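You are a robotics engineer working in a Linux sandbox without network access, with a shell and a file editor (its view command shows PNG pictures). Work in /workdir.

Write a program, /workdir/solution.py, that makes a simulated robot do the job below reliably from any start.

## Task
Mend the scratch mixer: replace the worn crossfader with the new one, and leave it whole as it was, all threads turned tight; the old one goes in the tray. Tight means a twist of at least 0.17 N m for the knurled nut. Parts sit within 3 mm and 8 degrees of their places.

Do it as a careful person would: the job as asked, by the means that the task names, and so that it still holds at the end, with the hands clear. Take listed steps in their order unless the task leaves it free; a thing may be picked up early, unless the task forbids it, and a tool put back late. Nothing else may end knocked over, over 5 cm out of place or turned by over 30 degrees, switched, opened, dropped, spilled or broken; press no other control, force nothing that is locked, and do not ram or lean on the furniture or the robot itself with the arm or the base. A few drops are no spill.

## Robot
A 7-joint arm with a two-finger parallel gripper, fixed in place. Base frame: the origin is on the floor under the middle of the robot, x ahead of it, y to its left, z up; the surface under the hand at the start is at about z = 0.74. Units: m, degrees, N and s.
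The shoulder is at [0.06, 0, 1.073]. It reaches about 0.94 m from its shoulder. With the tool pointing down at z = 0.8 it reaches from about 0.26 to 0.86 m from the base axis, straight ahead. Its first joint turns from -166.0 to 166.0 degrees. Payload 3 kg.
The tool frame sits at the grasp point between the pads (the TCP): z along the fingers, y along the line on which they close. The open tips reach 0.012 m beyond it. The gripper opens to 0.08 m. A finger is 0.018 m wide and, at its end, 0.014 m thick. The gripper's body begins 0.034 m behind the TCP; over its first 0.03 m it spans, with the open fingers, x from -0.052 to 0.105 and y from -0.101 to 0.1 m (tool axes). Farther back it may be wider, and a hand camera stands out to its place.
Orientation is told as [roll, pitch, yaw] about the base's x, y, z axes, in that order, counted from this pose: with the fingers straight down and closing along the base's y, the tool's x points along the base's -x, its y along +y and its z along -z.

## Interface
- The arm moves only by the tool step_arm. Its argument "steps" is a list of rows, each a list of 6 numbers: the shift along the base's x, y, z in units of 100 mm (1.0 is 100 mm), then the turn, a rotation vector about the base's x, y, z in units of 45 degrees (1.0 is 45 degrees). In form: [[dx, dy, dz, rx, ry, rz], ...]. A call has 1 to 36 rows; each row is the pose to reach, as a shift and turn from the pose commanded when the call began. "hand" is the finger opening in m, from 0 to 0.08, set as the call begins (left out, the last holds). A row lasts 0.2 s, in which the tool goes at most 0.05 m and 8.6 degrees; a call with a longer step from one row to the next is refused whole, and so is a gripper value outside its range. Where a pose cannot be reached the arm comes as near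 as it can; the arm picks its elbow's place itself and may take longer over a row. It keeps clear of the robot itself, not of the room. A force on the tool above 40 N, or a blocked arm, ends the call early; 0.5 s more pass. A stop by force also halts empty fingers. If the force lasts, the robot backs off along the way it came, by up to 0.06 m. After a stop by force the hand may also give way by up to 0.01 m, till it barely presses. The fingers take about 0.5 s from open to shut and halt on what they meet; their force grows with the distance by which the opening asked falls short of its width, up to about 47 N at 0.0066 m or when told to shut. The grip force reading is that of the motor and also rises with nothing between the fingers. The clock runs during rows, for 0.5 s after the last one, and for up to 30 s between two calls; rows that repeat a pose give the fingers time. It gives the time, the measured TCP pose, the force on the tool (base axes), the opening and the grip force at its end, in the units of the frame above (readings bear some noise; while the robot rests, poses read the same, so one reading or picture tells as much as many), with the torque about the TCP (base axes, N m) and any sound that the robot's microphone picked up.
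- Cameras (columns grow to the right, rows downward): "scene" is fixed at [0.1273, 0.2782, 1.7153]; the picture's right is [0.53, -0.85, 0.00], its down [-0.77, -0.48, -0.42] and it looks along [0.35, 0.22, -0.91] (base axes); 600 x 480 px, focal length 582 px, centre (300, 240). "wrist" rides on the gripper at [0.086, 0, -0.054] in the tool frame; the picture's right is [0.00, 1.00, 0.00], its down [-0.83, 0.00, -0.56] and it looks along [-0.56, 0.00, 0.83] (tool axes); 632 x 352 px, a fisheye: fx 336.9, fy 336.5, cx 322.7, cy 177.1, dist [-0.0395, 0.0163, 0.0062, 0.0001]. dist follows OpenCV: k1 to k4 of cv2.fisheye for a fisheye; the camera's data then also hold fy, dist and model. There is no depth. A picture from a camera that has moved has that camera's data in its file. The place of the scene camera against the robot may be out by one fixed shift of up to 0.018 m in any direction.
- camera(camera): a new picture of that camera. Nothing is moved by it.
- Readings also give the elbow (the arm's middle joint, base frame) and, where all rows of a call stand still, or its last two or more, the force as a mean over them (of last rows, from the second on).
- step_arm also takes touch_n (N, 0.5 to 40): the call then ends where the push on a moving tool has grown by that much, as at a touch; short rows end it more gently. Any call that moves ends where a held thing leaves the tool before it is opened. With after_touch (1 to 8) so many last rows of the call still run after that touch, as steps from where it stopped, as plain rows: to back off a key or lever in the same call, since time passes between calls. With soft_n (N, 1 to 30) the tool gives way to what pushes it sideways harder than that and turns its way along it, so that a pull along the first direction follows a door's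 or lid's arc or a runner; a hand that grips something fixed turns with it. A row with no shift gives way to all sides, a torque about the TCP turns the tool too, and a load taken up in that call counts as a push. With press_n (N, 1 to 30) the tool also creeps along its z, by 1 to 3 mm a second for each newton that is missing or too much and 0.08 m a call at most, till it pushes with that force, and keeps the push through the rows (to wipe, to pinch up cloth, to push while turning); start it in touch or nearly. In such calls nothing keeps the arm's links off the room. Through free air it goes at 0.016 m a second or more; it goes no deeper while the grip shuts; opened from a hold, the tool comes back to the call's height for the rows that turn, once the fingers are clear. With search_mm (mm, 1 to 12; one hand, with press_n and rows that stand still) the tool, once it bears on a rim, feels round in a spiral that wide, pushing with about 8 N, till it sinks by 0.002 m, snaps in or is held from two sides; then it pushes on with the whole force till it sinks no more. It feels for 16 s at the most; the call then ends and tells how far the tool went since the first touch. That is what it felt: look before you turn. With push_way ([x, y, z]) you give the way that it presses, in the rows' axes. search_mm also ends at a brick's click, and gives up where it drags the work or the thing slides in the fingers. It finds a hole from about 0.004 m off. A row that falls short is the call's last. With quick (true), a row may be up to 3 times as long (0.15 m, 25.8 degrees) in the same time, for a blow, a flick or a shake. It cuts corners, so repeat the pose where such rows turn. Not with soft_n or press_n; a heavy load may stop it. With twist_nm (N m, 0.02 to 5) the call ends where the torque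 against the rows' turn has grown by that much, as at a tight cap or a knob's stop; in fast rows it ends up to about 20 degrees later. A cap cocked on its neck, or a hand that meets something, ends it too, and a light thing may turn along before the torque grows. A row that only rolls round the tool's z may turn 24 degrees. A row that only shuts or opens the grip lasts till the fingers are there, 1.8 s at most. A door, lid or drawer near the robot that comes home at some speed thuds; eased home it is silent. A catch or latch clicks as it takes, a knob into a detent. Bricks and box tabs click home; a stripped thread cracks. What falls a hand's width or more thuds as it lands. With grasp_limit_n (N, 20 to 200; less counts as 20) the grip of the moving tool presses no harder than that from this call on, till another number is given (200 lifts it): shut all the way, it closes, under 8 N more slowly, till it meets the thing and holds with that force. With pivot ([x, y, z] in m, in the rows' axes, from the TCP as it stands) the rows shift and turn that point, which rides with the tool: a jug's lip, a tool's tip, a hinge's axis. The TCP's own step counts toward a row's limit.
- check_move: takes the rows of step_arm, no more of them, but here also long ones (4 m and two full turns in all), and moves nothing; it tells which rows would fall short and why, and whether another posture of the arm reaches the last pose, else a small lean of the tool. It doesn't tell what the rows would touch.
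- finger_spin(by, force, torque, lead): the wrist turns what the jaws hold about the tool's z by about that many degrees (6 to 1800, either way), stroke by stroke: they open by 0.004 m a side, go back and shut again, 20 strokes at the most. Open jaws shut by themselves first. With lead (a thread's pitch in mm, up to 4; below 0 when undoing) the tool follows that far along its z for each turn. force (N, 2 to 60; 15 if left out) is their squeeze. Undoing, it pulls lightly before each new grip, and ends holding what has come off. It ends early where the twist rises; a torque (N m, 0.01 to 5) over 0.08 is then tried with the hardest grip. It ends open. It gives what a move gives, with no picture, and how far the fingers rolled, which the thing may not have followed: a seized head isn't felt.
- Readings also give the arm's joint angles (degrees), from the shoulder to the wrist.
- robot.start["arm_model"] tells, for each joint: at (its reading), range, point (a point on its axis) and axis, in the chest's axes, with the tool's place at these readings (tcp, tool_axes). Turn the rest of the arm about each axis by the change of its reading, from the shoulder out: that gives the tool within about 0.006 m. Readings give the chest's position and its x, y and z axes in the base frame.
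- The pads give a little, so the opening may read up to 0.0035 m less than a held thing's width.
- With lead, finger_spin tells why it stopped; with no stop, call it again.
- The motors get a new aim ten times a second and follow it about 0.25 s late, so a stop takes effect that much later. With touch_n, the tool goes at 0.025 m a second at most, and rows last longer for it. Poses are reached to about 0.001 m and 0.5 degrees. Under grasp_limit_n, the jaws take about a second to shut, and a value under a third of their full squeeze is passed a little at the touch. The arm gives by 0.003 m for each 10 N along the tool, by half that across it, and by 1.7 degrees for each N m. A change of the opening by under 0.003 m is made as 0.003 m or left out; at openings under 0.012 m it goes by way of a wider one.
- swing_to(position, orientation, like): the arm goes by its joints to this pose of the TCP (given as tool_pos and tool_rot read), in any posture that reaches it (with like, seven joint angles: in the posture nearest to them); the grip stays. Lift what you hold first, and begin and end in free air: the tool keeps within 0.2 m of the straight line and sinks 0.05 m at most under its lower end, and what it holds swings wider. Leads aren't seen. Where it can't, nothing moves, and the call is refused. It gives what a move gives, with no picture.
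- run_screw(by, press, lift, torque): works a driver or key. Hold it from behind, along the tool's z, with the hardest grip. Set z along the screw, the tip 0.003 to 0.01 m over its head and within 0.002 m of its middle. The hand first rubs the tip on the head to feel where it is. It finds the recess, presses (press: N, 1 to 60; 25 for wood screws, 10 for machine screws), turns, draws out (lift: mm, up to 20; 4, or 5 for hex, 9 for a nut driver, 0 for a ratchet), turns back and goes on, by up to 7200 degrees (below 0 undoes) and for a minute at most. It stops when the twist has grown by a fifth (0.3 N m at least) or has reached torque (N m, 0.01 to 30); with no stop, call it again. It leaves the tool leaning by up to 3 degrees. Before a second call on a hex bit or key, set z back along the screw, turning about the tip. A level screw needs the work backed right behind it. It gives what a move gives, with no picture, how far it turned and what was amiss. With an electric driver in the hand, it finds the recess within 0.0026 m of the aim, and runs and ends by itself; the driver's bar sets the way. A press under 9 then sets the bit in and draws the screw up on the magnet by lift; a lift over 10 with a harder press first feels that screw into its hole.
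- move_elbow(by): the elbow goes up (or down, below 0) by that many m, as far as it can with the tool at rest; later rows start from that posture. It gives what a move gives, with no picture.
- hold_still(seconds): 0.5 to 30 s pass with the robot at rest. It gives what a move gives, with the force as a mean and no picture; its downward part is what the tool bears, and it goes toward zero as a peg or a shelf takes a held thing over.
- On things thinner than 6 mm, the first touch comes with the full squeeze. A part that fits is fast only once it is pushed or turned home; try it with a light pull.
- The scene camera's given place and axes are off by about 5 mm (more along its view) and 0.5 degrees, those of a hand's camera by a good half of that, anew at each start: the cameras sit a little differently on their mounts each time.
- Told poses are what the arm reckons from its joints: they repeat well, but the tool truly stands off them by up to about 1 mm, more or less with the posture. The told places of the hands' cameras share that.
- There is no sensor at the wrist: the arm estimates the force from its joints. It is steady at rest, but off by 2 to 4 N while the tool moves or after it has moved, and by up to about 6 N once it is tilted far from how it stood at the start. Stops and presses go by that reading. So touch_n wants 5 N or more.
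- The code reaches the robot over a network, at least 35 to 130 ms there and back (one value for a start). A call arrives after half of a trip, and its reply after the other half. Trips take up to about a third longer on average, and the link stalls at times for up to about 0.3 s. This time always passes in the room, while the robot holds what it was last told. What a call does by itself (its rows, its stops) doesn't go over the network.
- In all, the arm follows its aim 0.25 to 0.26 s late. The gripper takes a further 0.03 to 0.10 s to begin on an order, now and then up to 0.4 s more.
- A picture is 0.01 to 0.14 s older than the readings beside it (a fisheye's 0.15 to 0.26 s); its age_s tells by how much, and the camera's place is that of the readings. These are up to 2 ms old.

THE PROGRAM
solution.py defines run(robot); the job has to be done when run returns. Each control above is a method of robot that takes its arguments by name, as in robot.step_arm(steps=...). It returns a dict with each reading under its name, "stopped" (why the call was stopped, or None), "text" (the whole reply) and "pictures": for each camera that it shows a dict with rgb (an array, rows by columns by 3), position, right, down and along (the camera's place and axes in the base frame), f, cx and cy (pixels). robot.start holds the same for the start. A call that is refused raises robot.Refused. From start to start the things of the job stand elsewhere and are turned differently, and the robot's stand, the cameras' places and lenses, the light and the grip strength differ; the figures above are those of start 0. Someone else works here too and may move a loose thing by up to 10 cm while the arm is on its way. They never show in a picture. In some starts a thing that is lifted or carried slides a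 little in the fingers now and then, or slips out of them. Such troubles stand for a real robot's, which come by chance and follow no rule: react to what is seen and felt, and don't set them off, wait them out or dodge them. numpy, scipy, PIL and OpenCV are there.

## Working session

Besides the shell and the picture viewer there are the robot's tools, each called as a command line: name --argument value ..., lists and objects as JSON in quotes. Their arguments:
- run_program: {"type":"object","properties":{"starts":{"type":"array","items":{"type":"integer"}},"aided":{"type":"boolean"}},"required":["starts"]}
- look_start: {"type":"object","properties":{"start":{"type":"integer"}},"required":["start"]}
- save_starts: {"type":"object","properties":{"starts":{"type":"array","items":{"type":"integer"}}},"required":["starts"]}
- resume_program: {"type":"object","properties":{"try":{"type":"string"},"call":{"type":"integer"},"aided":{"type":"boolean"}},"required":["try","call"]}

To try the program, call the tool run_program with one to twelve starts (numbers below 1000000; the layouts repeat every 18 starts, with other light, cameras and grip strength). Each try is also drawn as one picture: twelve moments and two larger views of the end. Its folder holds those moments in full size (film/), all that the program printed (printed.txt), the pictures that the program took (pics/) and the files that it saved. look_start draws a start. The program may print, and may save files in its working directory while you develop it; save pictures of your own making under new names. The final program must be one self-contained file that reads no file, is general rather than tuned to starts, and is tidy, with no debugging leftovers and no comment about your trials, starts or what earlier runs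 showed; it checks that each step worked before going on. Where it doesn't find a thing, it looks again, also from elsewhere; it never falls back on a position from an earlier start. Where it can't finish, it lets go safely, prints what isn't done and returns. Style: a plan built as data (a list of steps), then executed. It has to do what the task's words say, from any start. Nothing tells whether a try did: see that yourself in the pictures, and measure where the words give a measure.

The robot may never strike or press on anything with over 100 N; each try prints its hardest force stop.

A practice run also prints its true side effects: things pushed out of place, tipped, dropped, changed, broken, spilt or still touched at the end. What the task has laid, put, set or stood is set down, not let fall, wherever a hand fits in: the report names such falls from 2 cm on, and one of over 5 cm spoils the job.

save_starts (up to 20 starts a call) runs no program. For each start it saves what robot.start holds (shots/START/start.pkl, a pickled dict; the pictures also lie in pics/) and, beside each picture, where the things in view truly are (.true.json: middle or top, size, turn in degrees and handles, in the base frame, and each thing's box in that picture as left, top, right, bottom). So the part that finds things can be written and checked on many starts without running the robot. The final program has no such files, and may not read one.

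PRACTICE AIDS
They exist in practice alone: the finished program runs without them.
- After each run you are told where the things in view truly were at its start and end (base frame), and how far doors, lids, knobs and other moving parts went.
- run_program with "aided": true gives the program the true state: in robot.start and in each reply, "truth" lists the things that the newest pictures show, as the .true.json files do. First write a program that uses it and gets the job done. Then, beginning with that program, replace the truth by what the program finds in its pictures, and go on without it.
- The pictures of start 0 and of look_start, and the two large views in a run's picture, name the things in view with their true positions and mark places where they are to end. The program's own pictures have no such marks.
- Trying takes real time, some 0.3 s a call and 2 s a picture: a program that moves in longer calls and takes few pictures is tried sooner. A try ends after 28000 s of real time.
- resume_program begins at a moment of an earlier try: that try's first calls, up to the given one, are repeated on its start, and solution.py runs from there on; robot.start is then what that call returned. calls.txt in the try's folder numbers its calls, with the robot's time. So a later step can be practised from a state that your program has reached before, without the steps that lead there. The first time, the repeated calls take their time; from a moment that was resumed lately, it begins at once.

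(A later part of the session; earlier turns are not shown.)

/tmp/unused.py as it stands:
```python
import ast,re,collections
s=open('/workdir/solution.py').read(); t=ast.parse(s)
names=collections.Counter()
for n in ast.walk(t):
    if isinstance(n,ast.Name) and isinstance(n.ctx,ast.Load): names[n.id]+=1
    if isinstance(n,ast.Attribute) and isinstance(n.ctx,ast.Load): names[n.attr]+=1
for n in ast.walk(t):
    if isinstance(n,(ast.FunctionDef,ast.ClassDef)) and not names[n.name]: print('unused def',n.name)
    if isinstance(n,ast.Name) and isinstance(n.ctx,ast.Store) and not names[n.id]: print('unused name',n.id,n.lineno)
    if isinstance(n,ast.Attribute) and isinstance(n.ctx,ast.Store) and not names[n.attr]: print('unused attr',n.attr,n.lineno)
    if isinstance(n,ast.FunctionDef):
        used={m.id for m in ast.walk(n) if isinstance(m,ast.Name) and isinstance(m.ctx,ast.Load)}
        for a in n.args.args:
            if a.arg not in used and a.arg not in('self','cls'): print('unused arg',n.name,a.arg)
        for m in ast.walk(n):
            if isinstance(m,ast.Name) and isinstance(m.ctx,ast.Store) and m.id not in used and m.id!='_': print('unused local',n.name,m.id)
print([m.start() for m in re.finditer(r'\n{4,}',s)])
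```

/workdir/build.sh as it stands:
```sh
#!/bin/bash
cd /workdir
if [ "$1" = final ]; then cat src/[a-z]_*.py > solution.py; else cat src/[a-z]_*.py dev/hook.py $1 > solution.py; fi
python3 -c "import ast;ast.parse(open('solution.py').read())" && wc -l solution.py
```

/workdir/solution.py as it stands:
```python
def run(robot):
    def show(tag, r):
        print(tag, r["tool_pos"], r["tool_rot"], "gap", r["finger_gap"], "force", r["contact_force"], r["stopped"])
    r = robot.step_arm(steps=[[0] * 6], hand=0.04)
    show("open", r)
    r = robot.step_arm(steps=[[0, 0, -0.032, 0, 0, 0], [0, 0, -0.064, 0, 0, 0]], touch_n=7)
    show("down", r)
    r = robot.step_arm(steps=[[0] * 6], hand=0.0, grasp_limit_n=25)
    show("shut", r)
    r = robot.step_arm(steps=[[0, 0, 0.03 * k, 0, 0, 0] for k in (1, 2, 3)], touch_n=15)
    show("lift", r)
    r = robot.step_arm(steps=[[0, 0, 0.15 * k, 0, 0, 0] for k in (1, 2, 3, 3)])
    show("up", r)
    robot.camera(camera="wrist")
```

```bash
cd /workdir && ./build.sh final && awk 'length>100' solution.py; python3 /tmp/unused.py; python3 /tmp/smoke.py; diff old/final_070.py solution.py; cp solution.py old/final_074.py; cp -r src old/src_074; grep -n "open(\|pickle\|truth\|DEV\|start 1\|trial" solution.py
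```

```text
1826 solution.py
unused def run
unused def __init__
unused def __init__
unused def __init__
unused def __init__
unused def __init__
unused def __init__
unused name _ 573
unused name _ 1621
unused name _ 530
unused name _ 1304
unused name _ 1326
unused name _ 1450
unused name _ 351
unused name _ 592
unused name _ 668
unused name _ 854
unused name _ 854
unused name _ 1201
unused name _ 1252
unused name _ 1395
unused name _ 1594
unused name _ 564
unused name _ 854
unused name _ 1329
unused name _ 1365
unused name _ 1477
unused name _ 1543
unused name _ 1335
unused name _ 1824
[]
  look [ 69.   4. 254.] yaw 81 wind -13
[-51.   0.  73.] 0.2 0
  look [  5. 106. 254.] yaw 141 wind 48
[-51.   0.  73.] 0.2 0
  look [107. -99. 254.] yaw 53 wind -45
[  0. -46.   0.] 0.16 1
  look [-135.  192.  254.] yaw -177 wind 92
[-107.   76.    0.] 0.16 0
  look [227.  78. 254.] yaw 80 wind 3
[107.  76.   0.] 0.16 0
  look [120. 198. 254.] yaw 79 wind 2
[  0. 198.   0.] 0.16 0
  look [250. -86. 404.] yaw 39 wind -45
[  25.  106. -740.] 0.4 1
  look [ 179. -254.  404.] yaw 74 wind -45
[-116. -226. -740.] 0.4 0
  look [ 178. -261.  404.] yaw 75 wind -45
[ -64. -532. -740.] 0.4 0
  look [405.  11. 404.] yaw 4 wind -45
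[ 331.  298. -740.] 0.4 1
  look [563.  10. 404.] yaw -26 wind -45
[ 641.  295. -740.] 0.4 1
14.800971746444702
  look [-94.  29. 179.] yaw 0 wind -90
travel 394.39 228.82 809.00 yaw -104.83 tilt 179.90 {'hand': 0.0357}
0.02911663055419922
394.12 210.40 740.00 yaw 15.00 tilt 0.00 1.1027486324310303
471.75 609.72 755.73 yaw -59.55 tilt 12.00
  look [ 50. -64. 254.] yaw 64 wind -14
[-51.   0.  73.] 0.2 1
  look [ 55.  55. 254.] yaw 124 wind 48
[-51.   0.  73.] 0.2 1
  look [113. -86. 254.] yaw 77 wind 2
[  0. -46.   0.] 0.16 3
  look [-141.  -39.  254.] yaw -10 wind -92
[-107.   76.    0.] 0.16 0
  look [209.  14. 254.] yaw 65 wind 2
[107.  76.   0.] 0.16 2
  look [152. 122. 254.] yaw 115 wind 48
[  0. 198.   0.] 0.16 0
  look [ 208. -340.  404.] yaw 20 wind -45
[ 137.  -53. -740.] 0.4 1
  look [  51. -435.  404.] yaw 55 wind -45
[-171. -240. -740.] 0.4 1
  look [  -3. -526.  404.] yaw 75 wind -45
[-309. -519. -740.] 0.4 0
  look [ 390. -352.  404.] yaw -15 wind -45
[ 497.  -76. -740.] 0.4 0
  look [ 517. -445.  404.] yaw -45 wind -45
[ 748. -260. -740.] 0.4 0
11.554240703582764
  look [-84. -92. 179.] yaw 90 wind -0
travel 536.60 189.92 809.00 yaw -120.57 tilt 179.90 {'hand': 0.0357}
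0.025256872177124023
535.93 190.83 740.00 yaw -15.00 tilt 0.00 0.8695189952850342
643.95 553.79 758.53 yaw -134.92 tilt 12.00
941,942c941,942
< # and, where the part may turn as the fingers shut, how much wider it may prove to be.
< Grip = namedtuple("Grip", "frame width opening force down cost play", defaults=[0.0])
---
> # how much wider a part that turns as the fingers shut may prove to be, and the depth to spare.
> Grip = namedtuple("Grip", "frame width opening force down cost play spare", defaults=[0.0, 0.006])
969c969
<     forms = [grip, narrow, second_best(narrow, frame=grip.frame @ shift(z=-0.006))]
---
>     forms = [grip, narrow, second_best(narrow, frame=grip.frame @ shift(z=-grip.spare))]
988a989
>     """Across a fader that lies, lever and pins keep the fingers from going deep."""
990,991c991,994
<     by_edges = off_middle(both_ways(LEANING, -5, 9, 0, 24), 19)
<     across = [grip._replace(opening=0.04) for grip in both_ways(ON_SIDE, -7, 15, 0, 13.5)]
---
>     by_edges = [grip._replace(spare=0.002) for grip in both_ways(LEANING, -5, 9, 0, 24)]
>     across = [grip._replace(opening=0.04, spare=0.002)
>               for grip in both_ways(ON_SIDE, -7, 15, 0, 13.5)]
>     by_edges, across = off_middle(by_edges, 19), across + off_middle(across, 22)
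1488a1492
>     arm.shunned.append(tools[index])  # till the grip has proved itself
1492a1497
>     arm.shunned.pop()
```

run_program --starts '[1048,1049,1050,1051,1052,1053,1054,1055,1056,1057,1058,1059]'

```text
start 1048: the program ran to its end; ended at 695 s after 373 calls; force stops 0; side effects: none; picture: runs/074_start1048/film.png
truly, at the start (base frame, m): scratch mixer middle [0.534, 0.285, 0.781], turned -87.0 degrees; fader cover middle [0.458, 0.281, 0.804], turned -87.0 degrees; fader cap middle [0.458, 0.281, 0.824], turned -87.0 degrees; new crossfader middle [0.489, 0.091, 0.751], turned 64.0 degrees; knurled nut middle [0.455, 0.332, 0.82], turned -87.0 degrees; knurled nut middle [0.461, 0.23, 0.82], turned -87.0 degrees; worn crossfader middle [0.458, 0.281, 0.805], turned -87.0 degrees; scrap tray top [0.641, 0.503, 0.744], turned -62.0 degrees; speaker driver middle [0.535, -0.11, 0.748], turned -90.0 degrees; grille cap middle [0.63, -0.11, 0.75], turned -90.0 degrees; spare part holder middle [0.585, 0.11, 0.747], turned -90.0 degrees; felt ring middle [0.535, -0.19, 0.749], turned -90.0 degrees; scratch mixer channel two gain knob middle [0.619, 0.226, 0.803], turned to 0.0 degrees (shut -140.0, open 140.0); scratch mixer channel two fader middle [0.565, 0.247, 0.801], slid to 0.036 (shut 0.0, open 0.045); ear pad middle [0.725, -0.115, 0.749], turned -90.0 degrees; ear cup middle [0.655, -0.241, 0.753], turned -90.0 degrees
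truly, at the end (base frame, m): scratch mixer middle [0.53, 0.285, 0.781], turned -87.0 degrees; fader cover middle [0.455, 0.281, 0.804], turned -87.0 degrees; fader cap middle [0.455, 0.281, 0.824], turned -86.0 degrees; new crossfader middle [0.454, 0.28, 0.805], turned -87.0 degrees; knurled nut middle [0.452, 0.331, 0.82], turned -134.0 degrees; knurled nut middle [0.457, 0.229, 0.82], turned -139.0 degrees; worn crossfader middle [0.646, 0.492, 0.764], turned -105.0 degrees; scrap tray top [0.642, 0.503, 0.744], turned -62.0 degrees; scratch mixer channel two fader middle [0.562, 0.246, 0.801], slid to 0.036 (shut 0.0, open 0.045); scratch mixer channel one fader middle [0.558, 0.326, 0.801], slid to 0.036 (shut 0.0, open 0.045); scratch mixer channel two gain knob middle [0.616, 0.225, 0.803], turned to 0.0 degrees (shut -140.0, open 140.0); scratch mixer channel one gain knob middle [0.609, 0.353, 0.803], turned to 0.0 degrees (shut -140.0, open 140.0); spare part holder middle [0.585, 0.11, 0.747], turned -90.0 degrees
truly, parts that move: scratch mixer channel two gain knob turns from -140 (shut) to 140 (open) degrees: 0 at the start, 0 to 0 on the way, 0 at the end; scratch mixer channel two fader slides from 0 (shut) to 45 (open) mm: 36 at the start, 36 to 36 on the way, 36 at the end; scratch mixer channel one fader slides from 0 (shut) to 45 (open) mm: 36 at the start, 36 to 36 on the way, 36 at the end; scratch mixer channel one gain knob turns from -140 (shut) to 140 (open) degrees: 0 at the start, 0 to 0 on the way, 0 at the end
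Done: the new fader is in, the mixer is whole and the worn fader is in the tray.

start 1049: the program ran to its end; ended at 734 s after 393 calls; force stops 0; side effects: none; picture: runs/074_start1049/film.png
truly, at the start (base frame, m): scratch mixer middle [0.583, 0.288, 0.781], turned -89.0 degrees; fader cover middle [0.507, 0.286, 0.804], turned -89.0 degrees; fader cap middle [0.507, 0.286, 0.824], turned -89.0 degrees; new crossfader middle [0.486, 0.094, 0.751], turned 109.0 degrees; knurled nut middle [0.506, 0.337, 0.82], turned -89.0 degrees; knurled nut middle [0.508, 0.235, 0.82], turned -89.0 degrees; worn crossfader middle [0.507, 0.286, 0.805], turned -89.0 degrees; scrap tray top [0.59, 0.522, 0.744], turned -90.0 degrees; tray middle [0.59, 0.522, 0.752], turned -90.0 degrees; scratch mixer channel one fader middle [0.611, 0.329, 0.801], slid to 0.036 (shut 0.0, open 0.045)
truly, at the end (base frame, m): scratch mixer middle [0.576, 0.287, 0.781], turned -89.0 degrees; fader cover middle [0.499, 0.287, 0.804], turned -90.0 degrees; fader cap middle [0.5, 0.286, 0.823], turned -89.0 degrees; new crossfader middle [0.5, 0.287, 0.805], turned -89.0 degrees; knurled nut middle [0.499, 0.338, 0.82], turned -135.0 degrees; knurled nut middle [0.5, 0.236, 0.82], turned -100.0 degrees; worn crossfader middle [0.579, 0.535, 0.755], turned -133.0 degrees; scrap tray top [0.591, 0.523, 0.744], turned -90.0 degrees; scratch mixer channel two fader middle [0.606, 0.248, 0.801], slid to 0.036 (shut 0.0, open 0.045); scratch mixer channel one fader middle [0.605, 0.328, 0.801], slid to 0.036 (shut 0.0, open 0.045); spare part holder middle [0.585, 0.11, 0.747], turned -90.0 degrees; scratch mixer channel two gain knob middle [0.658, 0.224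, 0.803], turned to 0.0 degrees (shut -140.0, open 140.0)
truly, parts that move: scratch mixer channel one fader slides from 0 (shut) to 45 (open) mm: 36 at the start, 36 to 36 on the way, 36 at the end; scratch mixer channel two fader slides from 0 (shut) to 45 (open) mm: 36 at the start, 36 to 36 on the way, 36 at the end; scratch mixer channel two gain knob turns from -140 (shut) to 140 (open) degrees: 0 at the start, 0 to 0 on the way, 0 at the end; scratch mixer channel one gain knob turns from -140 (shut) to 140 (open) degrees: 0 at the start, 0 to 0 on the way, 0 at the end
Done: the new fader is in, the mixer is whole and the worn fader is in the tray.

start 1050: the program ran to its end; ended at 708 s after 388 calls; force stops 0; side effects: none; picture: runs/074_start1050/film.png
truly, at the start (base frame, m): scratch mixer middle [0.514, 0.431, 0.781], turned -87.0 degrees; fader cover middle [0.438, 0.427, 0.804], turned -87.0 degrees; fader cap middle [0.438, 0.427, 0.824], turned -87.0 degrees; new crossfader middle [0.623, 0.198, 0.751], turned 41.0 degrees; knurled nut middle [0.435, 0.478, 0.82], turned -87.0 degrees; knurled nut middle [0.44, 0.376, 0.82], turned -87.0 degrees; worn crossfader middle [0.438, 0.427, 0.805], turned -87.0 degrees; scrap tray top [0.535, 0.631, 0.744], turned -82.0 degrees
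truly, at the end (base frame, m): scratch mixer middle [0.512, 0.429, 0.781], turned -86.0 degrees; fader cover middle [0.436, 0.423, 0.804], turned -86.0 degrees; fader cap middle [0.436, 0.424, 0.824], turned -86.0 degrees; new crossfader middle [0.436, 0.424, 0.805], turned -86.0 degrees; knurled nut middle [0.433, 0.474, 0.82], turned -164.0 degrees; knurled nut middle [0.44, 0.373, 0.82], turned -8.0 degrees; worn crossfader middle [0.536, 0.619, 0.764], turned -135.0 degrees; scrap tray top [0.536, 0.631, 0.744], turned -82.0 degrees; scratch mixer channel two fader middle [0.544, 0.391, 0.801], slid to 0.036 (shut 0.0, open 0.045); spare part holder middle [0.535, 0.26, 0.747], turned -90.0 degrees; scratch mixer channel one fader middle [0.539, 0.47, 0.801], slid to 0.036 (shut 0.0, open 0.045); scratch mixer channel two gain knob middle [0.598, 0.37, 0.803], turned to 0.0 degrees (shut -140.0, open 140.0)
truly, parts that move: scratch mixer channel two fader slides from 0 (shut) to 45 (open) mm: 36 at the start, 36 to 36 on the way, 36 at the end; scratch mixer channel one fader slides from 0 (shut) to 45 (open) mm: 36 at the start, 36 to 36 on the way, 36 at the end; scratch mixer channel two gain knob turns from -140 (shut) to 140 (open) degrees: 0 at the start, 0 to 0 on the way, 0 at the end; scratch mixer channel one gain knob turns from -140 (shut) to 140 (open) degrees: 0 at the start, 0 to 0 on the way, 0 at the end
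Done: the new fader is in, the mixer is whole and the worn fader is in the tray.

start 1051: the program ran to its end; ended at 706 s after 381 calls; force stops 0; side effects: none; picture: runs/074_start1051/film.png
truly, at the start (base frame, m): scratch mixer middle [0.657, 0.383, 0.781], turned -85.0 degrees; fader cover middle [0.581, 0.376, 0.804], turned -85.0 degrees; fader cap middle [0.581, 0.376, 0.824], turned -85.0 degrees; new crossfader middle [0.674, 0.088, 0.751], turned -74.0 degrees; knurled nut middle [0.576, 0.427, 0.82], turned -85.0 degrees; knurled nut middle [0.586, 0.325, 0.82], turned -85.0 degrees; worn crossfader middle [0.581, 0.376, 0.805], turned -85.0 degrees; scrap tray top [0.628, 0.59, 0.744], turned -83.0 degrees; spare part holder middle [0.585, 0.21, 0.747], turned -90.0 degrees; scratch mixer channel two fader middle [0.69, 0.346, 0.801], slid to 0.036 (shut 0.0, open 0.045); scratch mixer channel one fader middle [0.682, 0.426, 0.801], slid to 0.036 (shut 0.0, open 0.045); scratch mixer channel two gain knob middle [0.745, 0.327, 0.803], turned to 0.0 degrees (shut -140.0, open 140.0); speaker driver middle [0.535, -0.01, 0.748], turned -90.0 degrees
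truly, at the end (base frame, m): scratch mixer middle [0.651, 0.385, 0.781], turned -87.0 degrees; fader cover middle [0.575, 0.382, 0.804], turned -87.0 degrees; fader cap middle [0.575, 0.381, 0.824], turned -87.0 degrees; new crossfader middle [0.575, 0.381, 0.805], turned -87.0 degrees; knurled nut middle [0.573, 0.432, 0.82], turned -136.0 degrees; knurled nut middle [0.578, 0.33, 0.82], turned -95.0 degrees; worn crossfader middle [0.629, 0.58, 0.764], turned -135.0 degrees; scrap tray top [0.628, 0.59, 0.744], turned -83.0 degrees; spare part holder middle [0.585, 0.21, 0.747], turned -90.0 degrees
truly, parts that move: scratch mixer channel two fader slides from 0 (shut) to 45 (open) mm: 36 at the start, 36 to 36 on the way, 36 at the end; scratch mixer channel one fader slides from 0 (shut) to 45 (open) mm: 36 at the start, 36 to 36 on the way, 36 at the end; scratch mixer channel two gain knob turns from -140 (shut) to 140 (open) degrees: 0 at the start, 0 to 0 on the way, -0 at the end; scratch mixer channel one gain knob turns from -140 (shut) to 140 (open) degrees: 0 at the start, 0 to 0 on the way, -0 at the end
stand the new fader up: the fingers missed the new fader
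Done: the new fader is in, the mixer is whole and the worn fader is in the tray.

start 1052: the program ran to its end; ended at 725 s after 381 calls; force stops 0; side effects: none; picture: runs/074_start1052/film.png
truly, at the start (base frame, m): scratch mixer middle [0.672, 0.458, 0.781], turned -95.0 degrees; fader cover middle [0.596, 0.464, 0.804], turned -95.0 degrees; fader cap middle [0.596, 0.464, 0.824], turned -95.0 degrees; new crossfader middle [0.578, 0.275, 0.751], turned 170.0 degrees; knurled nut middle [0.6, 0.515, 0.82], turned -95.0 degrees; knurled nut middle [0.592, 0.413, 0.82], turned -95.0 degrees; worn crossfader middle [0.596, 0.464, 0.805], turned -95.0 degrees; scrap tray top [0.555, 0.661, 0.744], turned -90.0 degrees
truly, at the end (base frame, m): scratch mixer middle [0.671, 0.458, 0.781], turned -95.0 degrees; fader cover middle [0.596, 0.464, 0.804], turned -95.0 degrees; fader cap middle [0.596, 0.464, 0.824], turned -95.0 degrees; new crossfader middle [0.595, 0.464, 0.805], turned -95.0 degrees; knurled nut middle [0.599, 0.515, 0.82], turned -172.0 degrees; knurled nut middle [0.591, 0.413, 0.82], turned 120.0 degrees; worn crossfader middle [0.574, 0.637, 0.755], turned -131.0 degrees; scrap tray top [0.555, 0.661, 0.744], turned -90.0 degrees
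truly, parts that move: scratch mixer channel two fader slides from 0 (shut) to 45 (open) mm: 36 at the start, 36 to 36 on the way, 36 at the end; scratch mixer channel one fader slides from 0 (shut) to 45 (open) mm: 36 at the start, 36 to 36 on the way, 36 at the end; scratch mixer channel two gain knob turns from -140 (shut) to 140 (open) degrees: 0 at the start, 0 to 0 on the way, -0 at the end; scratch mixer channel one gain knob turns from -140 (shut) to 140 (open) degrees: 0 at the start, 0 to 0 on the way, -0 at the end
pull off the cap: the cap does not come to rest where it is meant to
Done: the new fader is in, the mixer is whole and the worn fader is in the tray.

start 1053: the program ran to its end; ended at 725 s after 386 calls; force stops 0; side effects: none; picture: runs/074_start1053/film.png
truly, at the start (base frame, m): scratch mixer middle [0.623, 0.301, 0.781], turned -110.0 degrees; fader cover middle [0.551, 0.327, 0.804], turned -110.0 degrees; fader cap middle [0.551, 0.327, 0.824], turned -110.0 degrees; new crossfader middle [0.737, 0.008, 0.751], turned -70.0 degrees; knurled nut middle [0.569, 0.375, 0.82], turned -110.0 degrees; knurled nut middle [0.534, 0.279, 0.82], turned -110.0 degrees; worn crossfader middle [0.551, 0.327, 0.805], turned -110.0 degrees; scrap tray top [0.663, 0.53, 0.744], turned -97.0 degrees; scratch mixer channel two fader middle [0.637, 0.253, 0.801], slid to 0.036 (shut 0.0, open 0.045); scratch mixer channel two gain knob middle [0.678, 0.213, 0.803], turned to 0.0 degrees (shut -140.0, open 140.0); spare part holder middle [0.635, 0.11, 0.747], turned -90.0 degrees; speaker driver middle [0.585, -0.11, 0.748], turned -90.0 degrees; scratch mixer channel one fader middle [0.664, 0.329, 0.801], slid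 to 0.036 (shut 0.0, open 0.045); grille cap middle [0.68, -0.11, 0.75], turned -90.0 degrees; scratch mixer channel one gain knob middle [0.722, 0.333, 0.803], turned to 0.0 degrees (shut -140.0, open 140.0)
truly, at the end (base frame, m): scratch mixer middle [0.623, 0.299, 0.781], turned -109.0 degrees; fader cover middle [0.552, 0.324, 0.804], turned -110.0 degrees; fader cap middle [0.551, 0.325, 0.823], turned -110.0 degrees; new crossfader middle [0.551, 0.325, 0.805], turned -109.0 degrees; knurled nut middle [0.568, 0.373, 0.82], turned 166.0 degrees; knurled nut middle [0.534, 0.276, 0.82], turned -163.0 degrees; worn crossfader middle [0.657, 0.507, 0.759], turned -60.0 degrees; scrap tray top [0.664, 0.53, 0.744], turned -97.0 degrees; scratch mixer channel two fader middle [0.637, 0.252, 0.801], slid to 0.036 (shut 0.0, open 0.045); scratch mixer channel two gain knob middle [0.679, 0.212, 0.803], turned to -0.0 degrees (shut -140.0, open 140.0)
truly, parts that move: scratch mixer channel two fader slides from 0 (shut) to 45 (open) mm: 36 at the start, 36 to 36 on the way, 36 at the end; scratch mixer channel two gain knob turns from -140 (shut) to 140 (open) degrees: 0 at the start, 0 to 0 on the way, -0 at the end; scratch mixer channel one fader slides from 0 (shut) to 45 (open) mm: 36 at the start, 36 to 36 on the way, 36 at the end; scratch mixer channel one gain knob turns from -140 (shut) to 140 (open) degrees: 0 at the start, 0 to 0 on the way, -0 at the end
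do the right nut up tight: the right nut is no longer where it was
Done: the new fader is in, the mixer is whole and the worn fader is in the tray.

start 1054: the program ran to its end; ended at 756 s after 412 calls; force stops 0; side effects: none; picture: runs/074_start1054/film.png
truly, at the start (base frame, m): scratch mixer middle [0.73, -0.12, 0.781], turned -134.0 degrees; fader cover middle [0.674, -0.068, 0.804], turned -134.0 degrees; fader cap middle [0.674, -0.068, 0.824], turned -134.0 degrees; new crossfader middle [0.636, -0.324, 0.751], turned 162.0 degrees; knurled nut middle [0.71, -0.031, 0.82], turned -134.0 degrees; knurled nut middle [0.639, -0.105, 0.82], turned -134.0 degrees; worn crossfader middle [0.674, -0.068, 0.805], turned -134.0 degrees; scrap tray top [0.82, 0.049, 0.744], turned -128.0 degrees; spare part holder middle [0.562, -0.194, 0.747], turned -135.0 degrees; scratch mixer channel two fader middle [0.723, -0.17, 0.801], slid to 0.036 (shut 0.0, open 0.045)
truly, at the end (base frame, m): scratch mixer middle [0.728, -0.119, 0.781], turned -134.0 degrees; fader cover middle [0.674, -0.066, 0.804], turned -133.0 degrees; fader cap middle [0.673, -0.066, 0.823], turned -134.0 degrees; new crossfader middle [0.673, -0.066, 0.805], turned -134.0 degrees; knurled nut middle [0.709, -0.029, 0.82], turned 161.0 degrees; knurled nut middle [0.638, -0.103, 0.82], turned -110.0 degrees; worn crossfader middle [0.818, 0.048, 0.764], turned -90.0 degrees; scrap tray top [0.821, 0.048, 0.744], turned -128.0 degrees; spare part holder middle [0.562, -0.194, 0.747], turned -135.0 degrees; speaker driver middle [0.371, -0.315, 0.748], turned -135.0 degrees
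truly, parts that move: scratch mixer channel two fader slides from 0 (shut) to 45 (open) mm: 36 at the start, 36 to 36 on the way, 36 at the end; scratch mixer channel one fader slides from 0 (shut) to 45 (open) mm: 36 at the start, 36 to 36 on the way, 36 at the end; scratch mixer channel two gain knob turns from -140 (shut) to 140 (open) degrees: 0 at the start, 0 to 0 on the way, 0 at the end; scratch mixer channel one gain knob turns from -140 (shut) to 140 (open) degrees: 0 at the start, 0 to 0 on the way, 0 at the end
plug in the new fader: the new fader has slid in the fingers
plug in the new fader: the new fader slipped out of the fingers
Done: the new fader is in, the mixer is whole and the worn fader is in the tray.

start 1055: the program ran to its end; ended at 700 s after 368 calls; force stops 0; side effects: none; picture: runs/074_start1055/film.png
truly, at the start (base frame, m): scratch mixer middle [0.594, 0.395, 0.781], turned -97.0 degrees; fader cover middle [0.519, 0.405, 0.804], turned -97.0 degrees; fader cap middle [0.519, 0.405, 0.824], turned -97.0 degrees; new crossfader middle [0.724, 0.216, 0.751], turned 178.0 degrees; knurled nut middle [0.526, 0.456, 0.82], turned -97.0 degrees; knurled nut middle [0.512, 0.355, 0.82], turned -97.0 degrees; worn crossfader middle [0.519, 0.405, 0.805], turned -97.0 degrees; scrap tray top [0.618, 0.605, 0.744], turned -99.0 degrees; scratch mixer channel one fader middle [0.629, 0.431, 0.801], slid to 0.036 (shut 0.0, open 0.045); scratch mixer channel two fader middle [0.618, 0.352, 0.801], slid to 0.036 (shut 0.0, open 0.045)
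truly, at the end (base frame, m): scratch mixer middle [0.591, 0.396, 0.781], turned -98.0 degrees; fader cover middle [0.516, 0.408, 0.804], turned -98.0 degrees; fader cap middle [0.516, 0.407, 0.823], turned -98.0 degrees; new crossfader middle [0.516, 0.407, 0.805], turned -98.0 degrees; knurled nut middle [0.523, 0.458, 0.82], turned -172.0 degrees; knurled nut middle [0.508, 0.357, 0.82], turned -154.0 degrees; worn crossfader middle [0.608, 0.619, 0.755], turned 29.0 degrees; scrap tray top [0.619, 0.606, 0.744], turned -99.0 degrees; scratch mixer channel two fader middle [0.614, 0.353, 0.801], slid to 0.036 (shut 0.0, open 0.045)
truly, parts that move: scratch mixer channel one fader slides from 0 (shut) to 45 (open) mm: 36 at the start, 36 to 36 on the way, 36 at the end; scratch mixer channel two fader slides from 0 (shut) to 45 (open) mm: 36 at the start, 36 to 36 on the way, 36 at the end; scratch mixer channel one gain knob turns from -140 (shut) to 140 (open) degrees: 0 at the start, 0 to 0 on the way, -0 at the end; scratch mixer channel two gain knob turns from -140 (shut) to 140 (open) degrees: 0 at the start, 0 to 0 on the way, -0 at the end
Done: the new fader is in, the mixer is whole and the worn fader is in the tray.

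start 1056: the program ran to its end; ended at 733 s after 405 calls; force stops 1, the hardest at 40 N; side effects: none; picture: runs/074_start1056/film.png
truly, at the start (base frame, m): scratch mixer middle [0.474, 0.456, 0.781], turned -76.0 degrees; fader cover middle [0.4, 0.438, 0.804], turned -76.0 degrees; fader cap middle [0.4, 0.438, 0.824], turned -76.0 degrees; new crossfader middle [0.393, 0.242, 0.751], turned -145.0 degrees; knurled nut middle [0.388, 0.488, 0.82], turned -76.0 degrees; knurled nut middle [0.412, 0.388, 0.82], turned -76.0 degrees; worn crossfader middle [0.4, 0.438, 0.805], turned -76.0 degrees; scrap tray top [0.502, 0.661, 0.744], turned -88.0 degrees; scratch mixer channel one fader middle [0.493, 0.501, 0.801], slid to 0.036 (shut 0.0, open 0.045); scratch mixer channel two fader middle [0.512, 0.424, 0.801], slid to 0.036 (shut 0.0, open 0.045); scratch mixer channel one gain knob middle [0.538, 0.537, 0.803], turned to 0.0 degrees (shut -140.0, open 140.0)
truly, at the end (base frame, m): scratch mixer middle [0.47, 0.454, 0.781], turned -77.0 degrees; fader cover middle [0.396, 0.438, 0.804], turned -77.0 degrees; fader cap middle [0.396, 0.438, 0.824], turned -77.0 degrees; new crossfader middle [0.396, 0.438, 0.805], turned -77.0 degrees; knurled nut middle [0.384, 0.487, 0.82], turned -130.0 degrees; knurled nut middle [0.407, 0.388, 0.82], turned -67.0 degrees; worn crossfader middle [0.503, 0.643, 0.764], turned -120.0 degrees; scrap tray top [0.502, 0.661, 0.744], turned -88.0 degrees; scratch mixer channel two fader middle [0.508, 0.422, 0.801], slid to 0.036 (shut 0.0, open 0.045); spare part holder middle [0.485, 0.26, 0.747], turned -90.0 degrees; scratch mixer channel one fader middle [0.49, 0.5, 0.801],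 slid to 0.036 (shut 0.0, open 0.045); scratch mixer channel two gain knob middle [0.564, 0.41, 0.803], turned to -0.0 degrees (shut -140.0, open 140.0)
truly, parts that move: scratch mixer channel one fader slides from 0 (shut) to 45 (open) mm: 36 at the start, 36 to 36 on the way, 36 at the end; scratch mixer channel two fader slides from 0 (shut) to 45 (open) mm: 36 at the start, 36 to 36 on the way, 36 at the end; scratch mixer channel one gain knob turns from -140 (shut) to 140 (open) degrees: 0 at the start, 0 to 0 on the way, -0 at the end; scratch mixer channel two gain knob turns from -140 (shut) to 140 (open) degrees: 0 at the start, 0 to 0 on the way, -0 at the end
stand the new fader up: the new fader slipped out of the fingers
Done: the new fader is in, the mixer is whole and the worn fader is in the tray.

start 1057: the program ran to its end; ended at 781 s after 437 calls; force stops 0; side effects: none; picture: runs/074_start1057/film.png
truly, at the start (base frame, m): scratch mixer middle [0.676, 0.358, 0.781], turned -84.0 degrees; fader cover middle [0.6, 0.35, 0.804], turned -84.0 degrees; fader cap middle [0.6, 0.35, 0.824], turned -84.0 degrees; new crossfader middle [0.68, 0.113, 0.751], turned 26.0 degrees; knurled nut middle [0.595, 0.401, 0.82], turned -84.0 degrees; knurled nut middle [0.605, 0.3, 0.82], turned -84.0 degrees; worn crossfader middle [0.6, 0.35, 0.805], turned -84.0 degrees; scrap tray top [0.64, 0.564, 0.744], turned -86.0 degrees
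truly, at the end (base frame, m): scratch mixer middle [0.673, 0.358, 0.781], turned -84.0 degrees; fader cover middle [0.597, 0.351, 0.804], turned -84.0 degrees; fader cap middle [0.597, 0.351, 0.824], turned -85.0 degrees; new crossfader middle [0.597, 0.35, 0.805], turned -84.0 degrees; knurled nut middle [0.592, 0.401, 0.82], turned -140.0 degrees; knurled nut middle [0.602, 0.299, 0.82], turned 68.0 degrees; worn crossfader middle [0.658, 0.538, 0.755], turned -133.0 degrees; scrap tray top [0.64, 0.564, 0.744], turned -86.0 degrees
truly, parts that move: scratch mixer channel two fader slides from 0 (shut) to 45 (open) mm: 36 at the start, 36 to 36 on the way, 36 at the end; scratch mixer channel one fader slides from 0 (shut) to 45 (open) mm: 36 at the start, 36 to 36 on the way, 36 at the end; scratch mixer channel two gain knob turns from -140 (shut) to 140 (open) degrees: 0 at the start, 0 to 0 on the way, -0 at the end; scratch mixer channel one gain knob turns from -140 (shut) to 140 (open) degrees: 0 at the start, 0 to 0 on the way, -0 at the end
undo the right nut: the right nut slipped out of the fingers
Done: the new fader is in, the mixer is whole and the worn fader is in the tray.

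start 1058: the program ran to its end; ended at 727 s after 369 calls; force stops 1, the hardest at 40 N; side effects: none; picture: runs/074_start1058/film.png
truly, at the start (base frame, m): scratch mixer middle [0.631, 0.406, 0.781], turned -82.0 degrees; fader cover middle [0.556, 0.396, 0.804], turned -82.0 degrees; fader cap middle [0.556, 0.396, 0.824], turned -82.0 degrees; new crossfader middle [0.635, 0.124, 0.751], turned 91.0 degrees; knurled nut middle [0.549, 0.446, 0.82], turned -82.0 degrees; knurled nut middle [0.563, 0.345, 0.82], turned -82.0 degrees; worn crossfader middle [0.556, 0.396, 0.805], turned -82.0 degrees; scrap tray top [0.548, 0.631, 0.744], turned -94.0 degrees
truly, at the end (base frame, m): scratch mixer middle [0.628, 0.408, 0.781], turned -84.0 degrees; fader cover middle [0.552, 0.401, 0.804], turned -84.0 degrees; fader cap middle [0.552, 0.4, 0.824], turned -84.0 degrees; new crossfader middle [0.552, 0.4, 0.805], turned -84.0 degrees; knurled nut middle [0.547, 0.451, 0.82], turned -134.0 degrees; knurled nut middle [0.558, 0.349, 0.82], turned -97.0 degrees; worn crossfader middle [0.548, 0.612, 0.764], turned -136.0 degrees; scrap tray top [0.549, 0.632, 0.744], turned -94.0 degrees; spare part holder middle [0.585, 0.21, 0.747], turned -90.0 degrees
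truly, parts that move: scratch mixer channel one fader slides from 0 (shut) to 45 (open) mm: 36 at the start, 36 to 36 on the way, 36 at the end; scratch mixer channel two fader slides from 0 (shut) to 45 (open) mm: 36 at the start, 36 to 36 on the way, 36 at the end; scratch mixer channel one gain knob turns from -140 (shut) to 140 (open) degrees: 0 at the start, 0 to 0 on the way, -0 at the end; scratch mixer channel two gain knob turns from -140 (shut) to 140 (open) degrees: 0 at the start, 0 to 0 on the way, -0 at the end
Done: the new fader is in, the mixer is whole and the worn fader is in the tray.

start 1059: the program ran to its end; ended at 732 s after 381 calls; force stops 0; side effects: none; picture: runs/074_start1059/film.png
truly, at the start (base frame, m): scratch mixer middle [0.613, 0.358, 0.781], turned -102.0 degrees; fader cover middle [0.538, 0.374, 0.804], turned -102.0 degrees; fader cap middle [0.538, 0.374, 0.824], turned -102.0 degrees; new crossfader middle [0.619, 0.056, 0.751], turned -115.0 degrees; knurled nut middle [0.549, 0.424, 0.82], turned -102.0 degrees; knurled nut middle [0.527, 0.325, 0.82], turned -102.0 degrees; worn crossfader middle [0.538, 0.374, 0.805], turned -102.0 degrees; scrap tray top [0.671, 0.56, 0.744], turned -93.0 degrees; scratch mixer channel two fader middle [0.633, 0.313, 0.801], slid to 0.036 (shut 0.0, open 0.045); scratch mixer channel one fader middle [0.65, 0.391, 0.801], slid to 0.036 (shut 0.0, open 0.045); scratch mixer channel two gain knob middle [0.679, 0.278, 0.803], turned to 0.0 degrees (shut -140.0, open 140.0)
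truly, at the end (base frame, m): scratch mixer middle [0.61, 0.358, 0.781], turned -103.0 degrees; fader cover middle [0.536, 0.376, 0.804], turned -103.0 degrees; fader cap middle [0.536, 0.375, 0.823], turned -104.0 degrees; new crossfader middle [0.536, 0.375, 0.805], turned -103.0 degrees; knurled nut middle [0.547, 0.425, 0.82], turned 175.0 degrees; knurled nut middle [0.524, 0.325, 0.82], turned -146.0 degrees; worn crossfader middle [0.675, 0.563, 0.764], turned 46.0 degrees; scrap tray top [0.671, 0.56, 0.744], turned -93.0 degrees; scratch mixer channel two fader middle [0.63, 0.312, 0.801], slid to 0.036 (shut 0.0, open 0.045)
truly, parts that move: scratch mixer channel two fader slides from 0 (shut) to 45 (open) mm: 36 at the start, 36 to 36 on the way, 36 at the end; scratch mixer channel one fader slides from 0 (shut) to 45 (open) mm: 36 at the start, 36 to 36 on the way, 36 at the end; scratch mixer channel two gain knob turns from -140 (shut) to 140 (open) degrees: 0 at the start, 0 to 0 on the way, 0 at the end; scratch mixer channel one gain knob turns from -140 (shut) to 140 (open) degrees: 0 at the start, 0 to 0 on the way, 0 at the end
plug in the new fader: the new fader slipped out of the fingers
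Done: the new fader is in, the mixer is whole and the worn fader is in the tray.
```

View /workdir/runs/074_start1057/film.png

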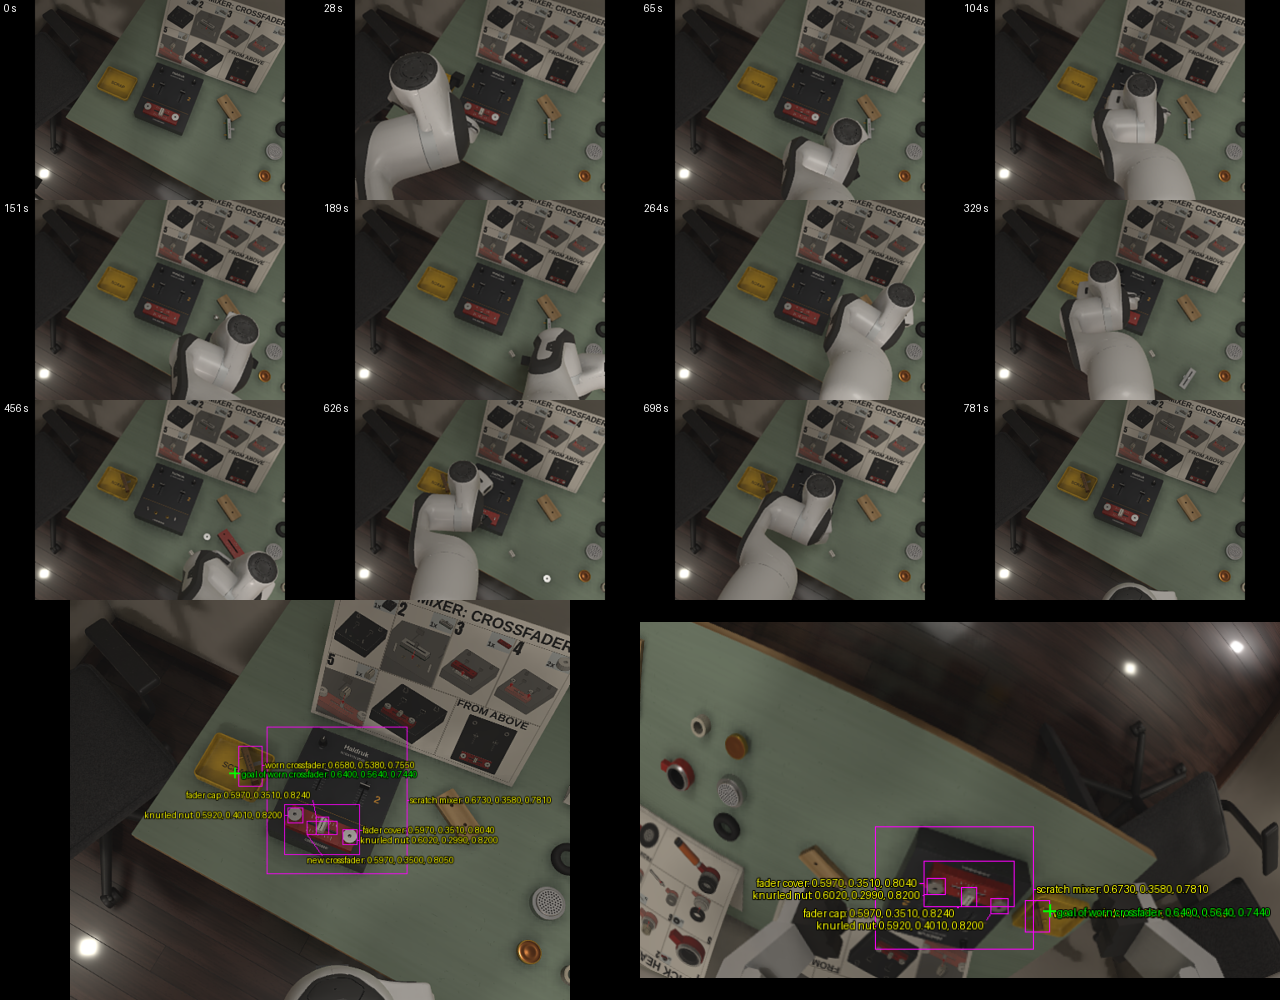

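```bash
cd /workdir && cmp solution.py runs/074_start1059/solution.py && echo "solution.py is the tested build" && sed -n 1,22p solution.py
```

```text
solution.py is the tested build
"""Replace the worn crossfader of a scratch mixer and put the mixer together again.

Things are found by fitting models of them to the pictures. The job is the list PLAN at the
end of the file; every step looks first, checks its own result and is tried again if need be.
Lengths are in metres and angles in degrees, except in the part drawings (millimetres).
A pose is a 4 x 4 matrix in the base frame.
"""
import contextlib
import copy
from collections import namedtuple

import cv2
import numpy as np
from scipy import ndimage
from scipy.spatial.transform import Rotation

TABLE_Z = 0.74
UP = np.array([0.0, 0.0, 1.0])


# ------------------------------------------------------------------ poses
```

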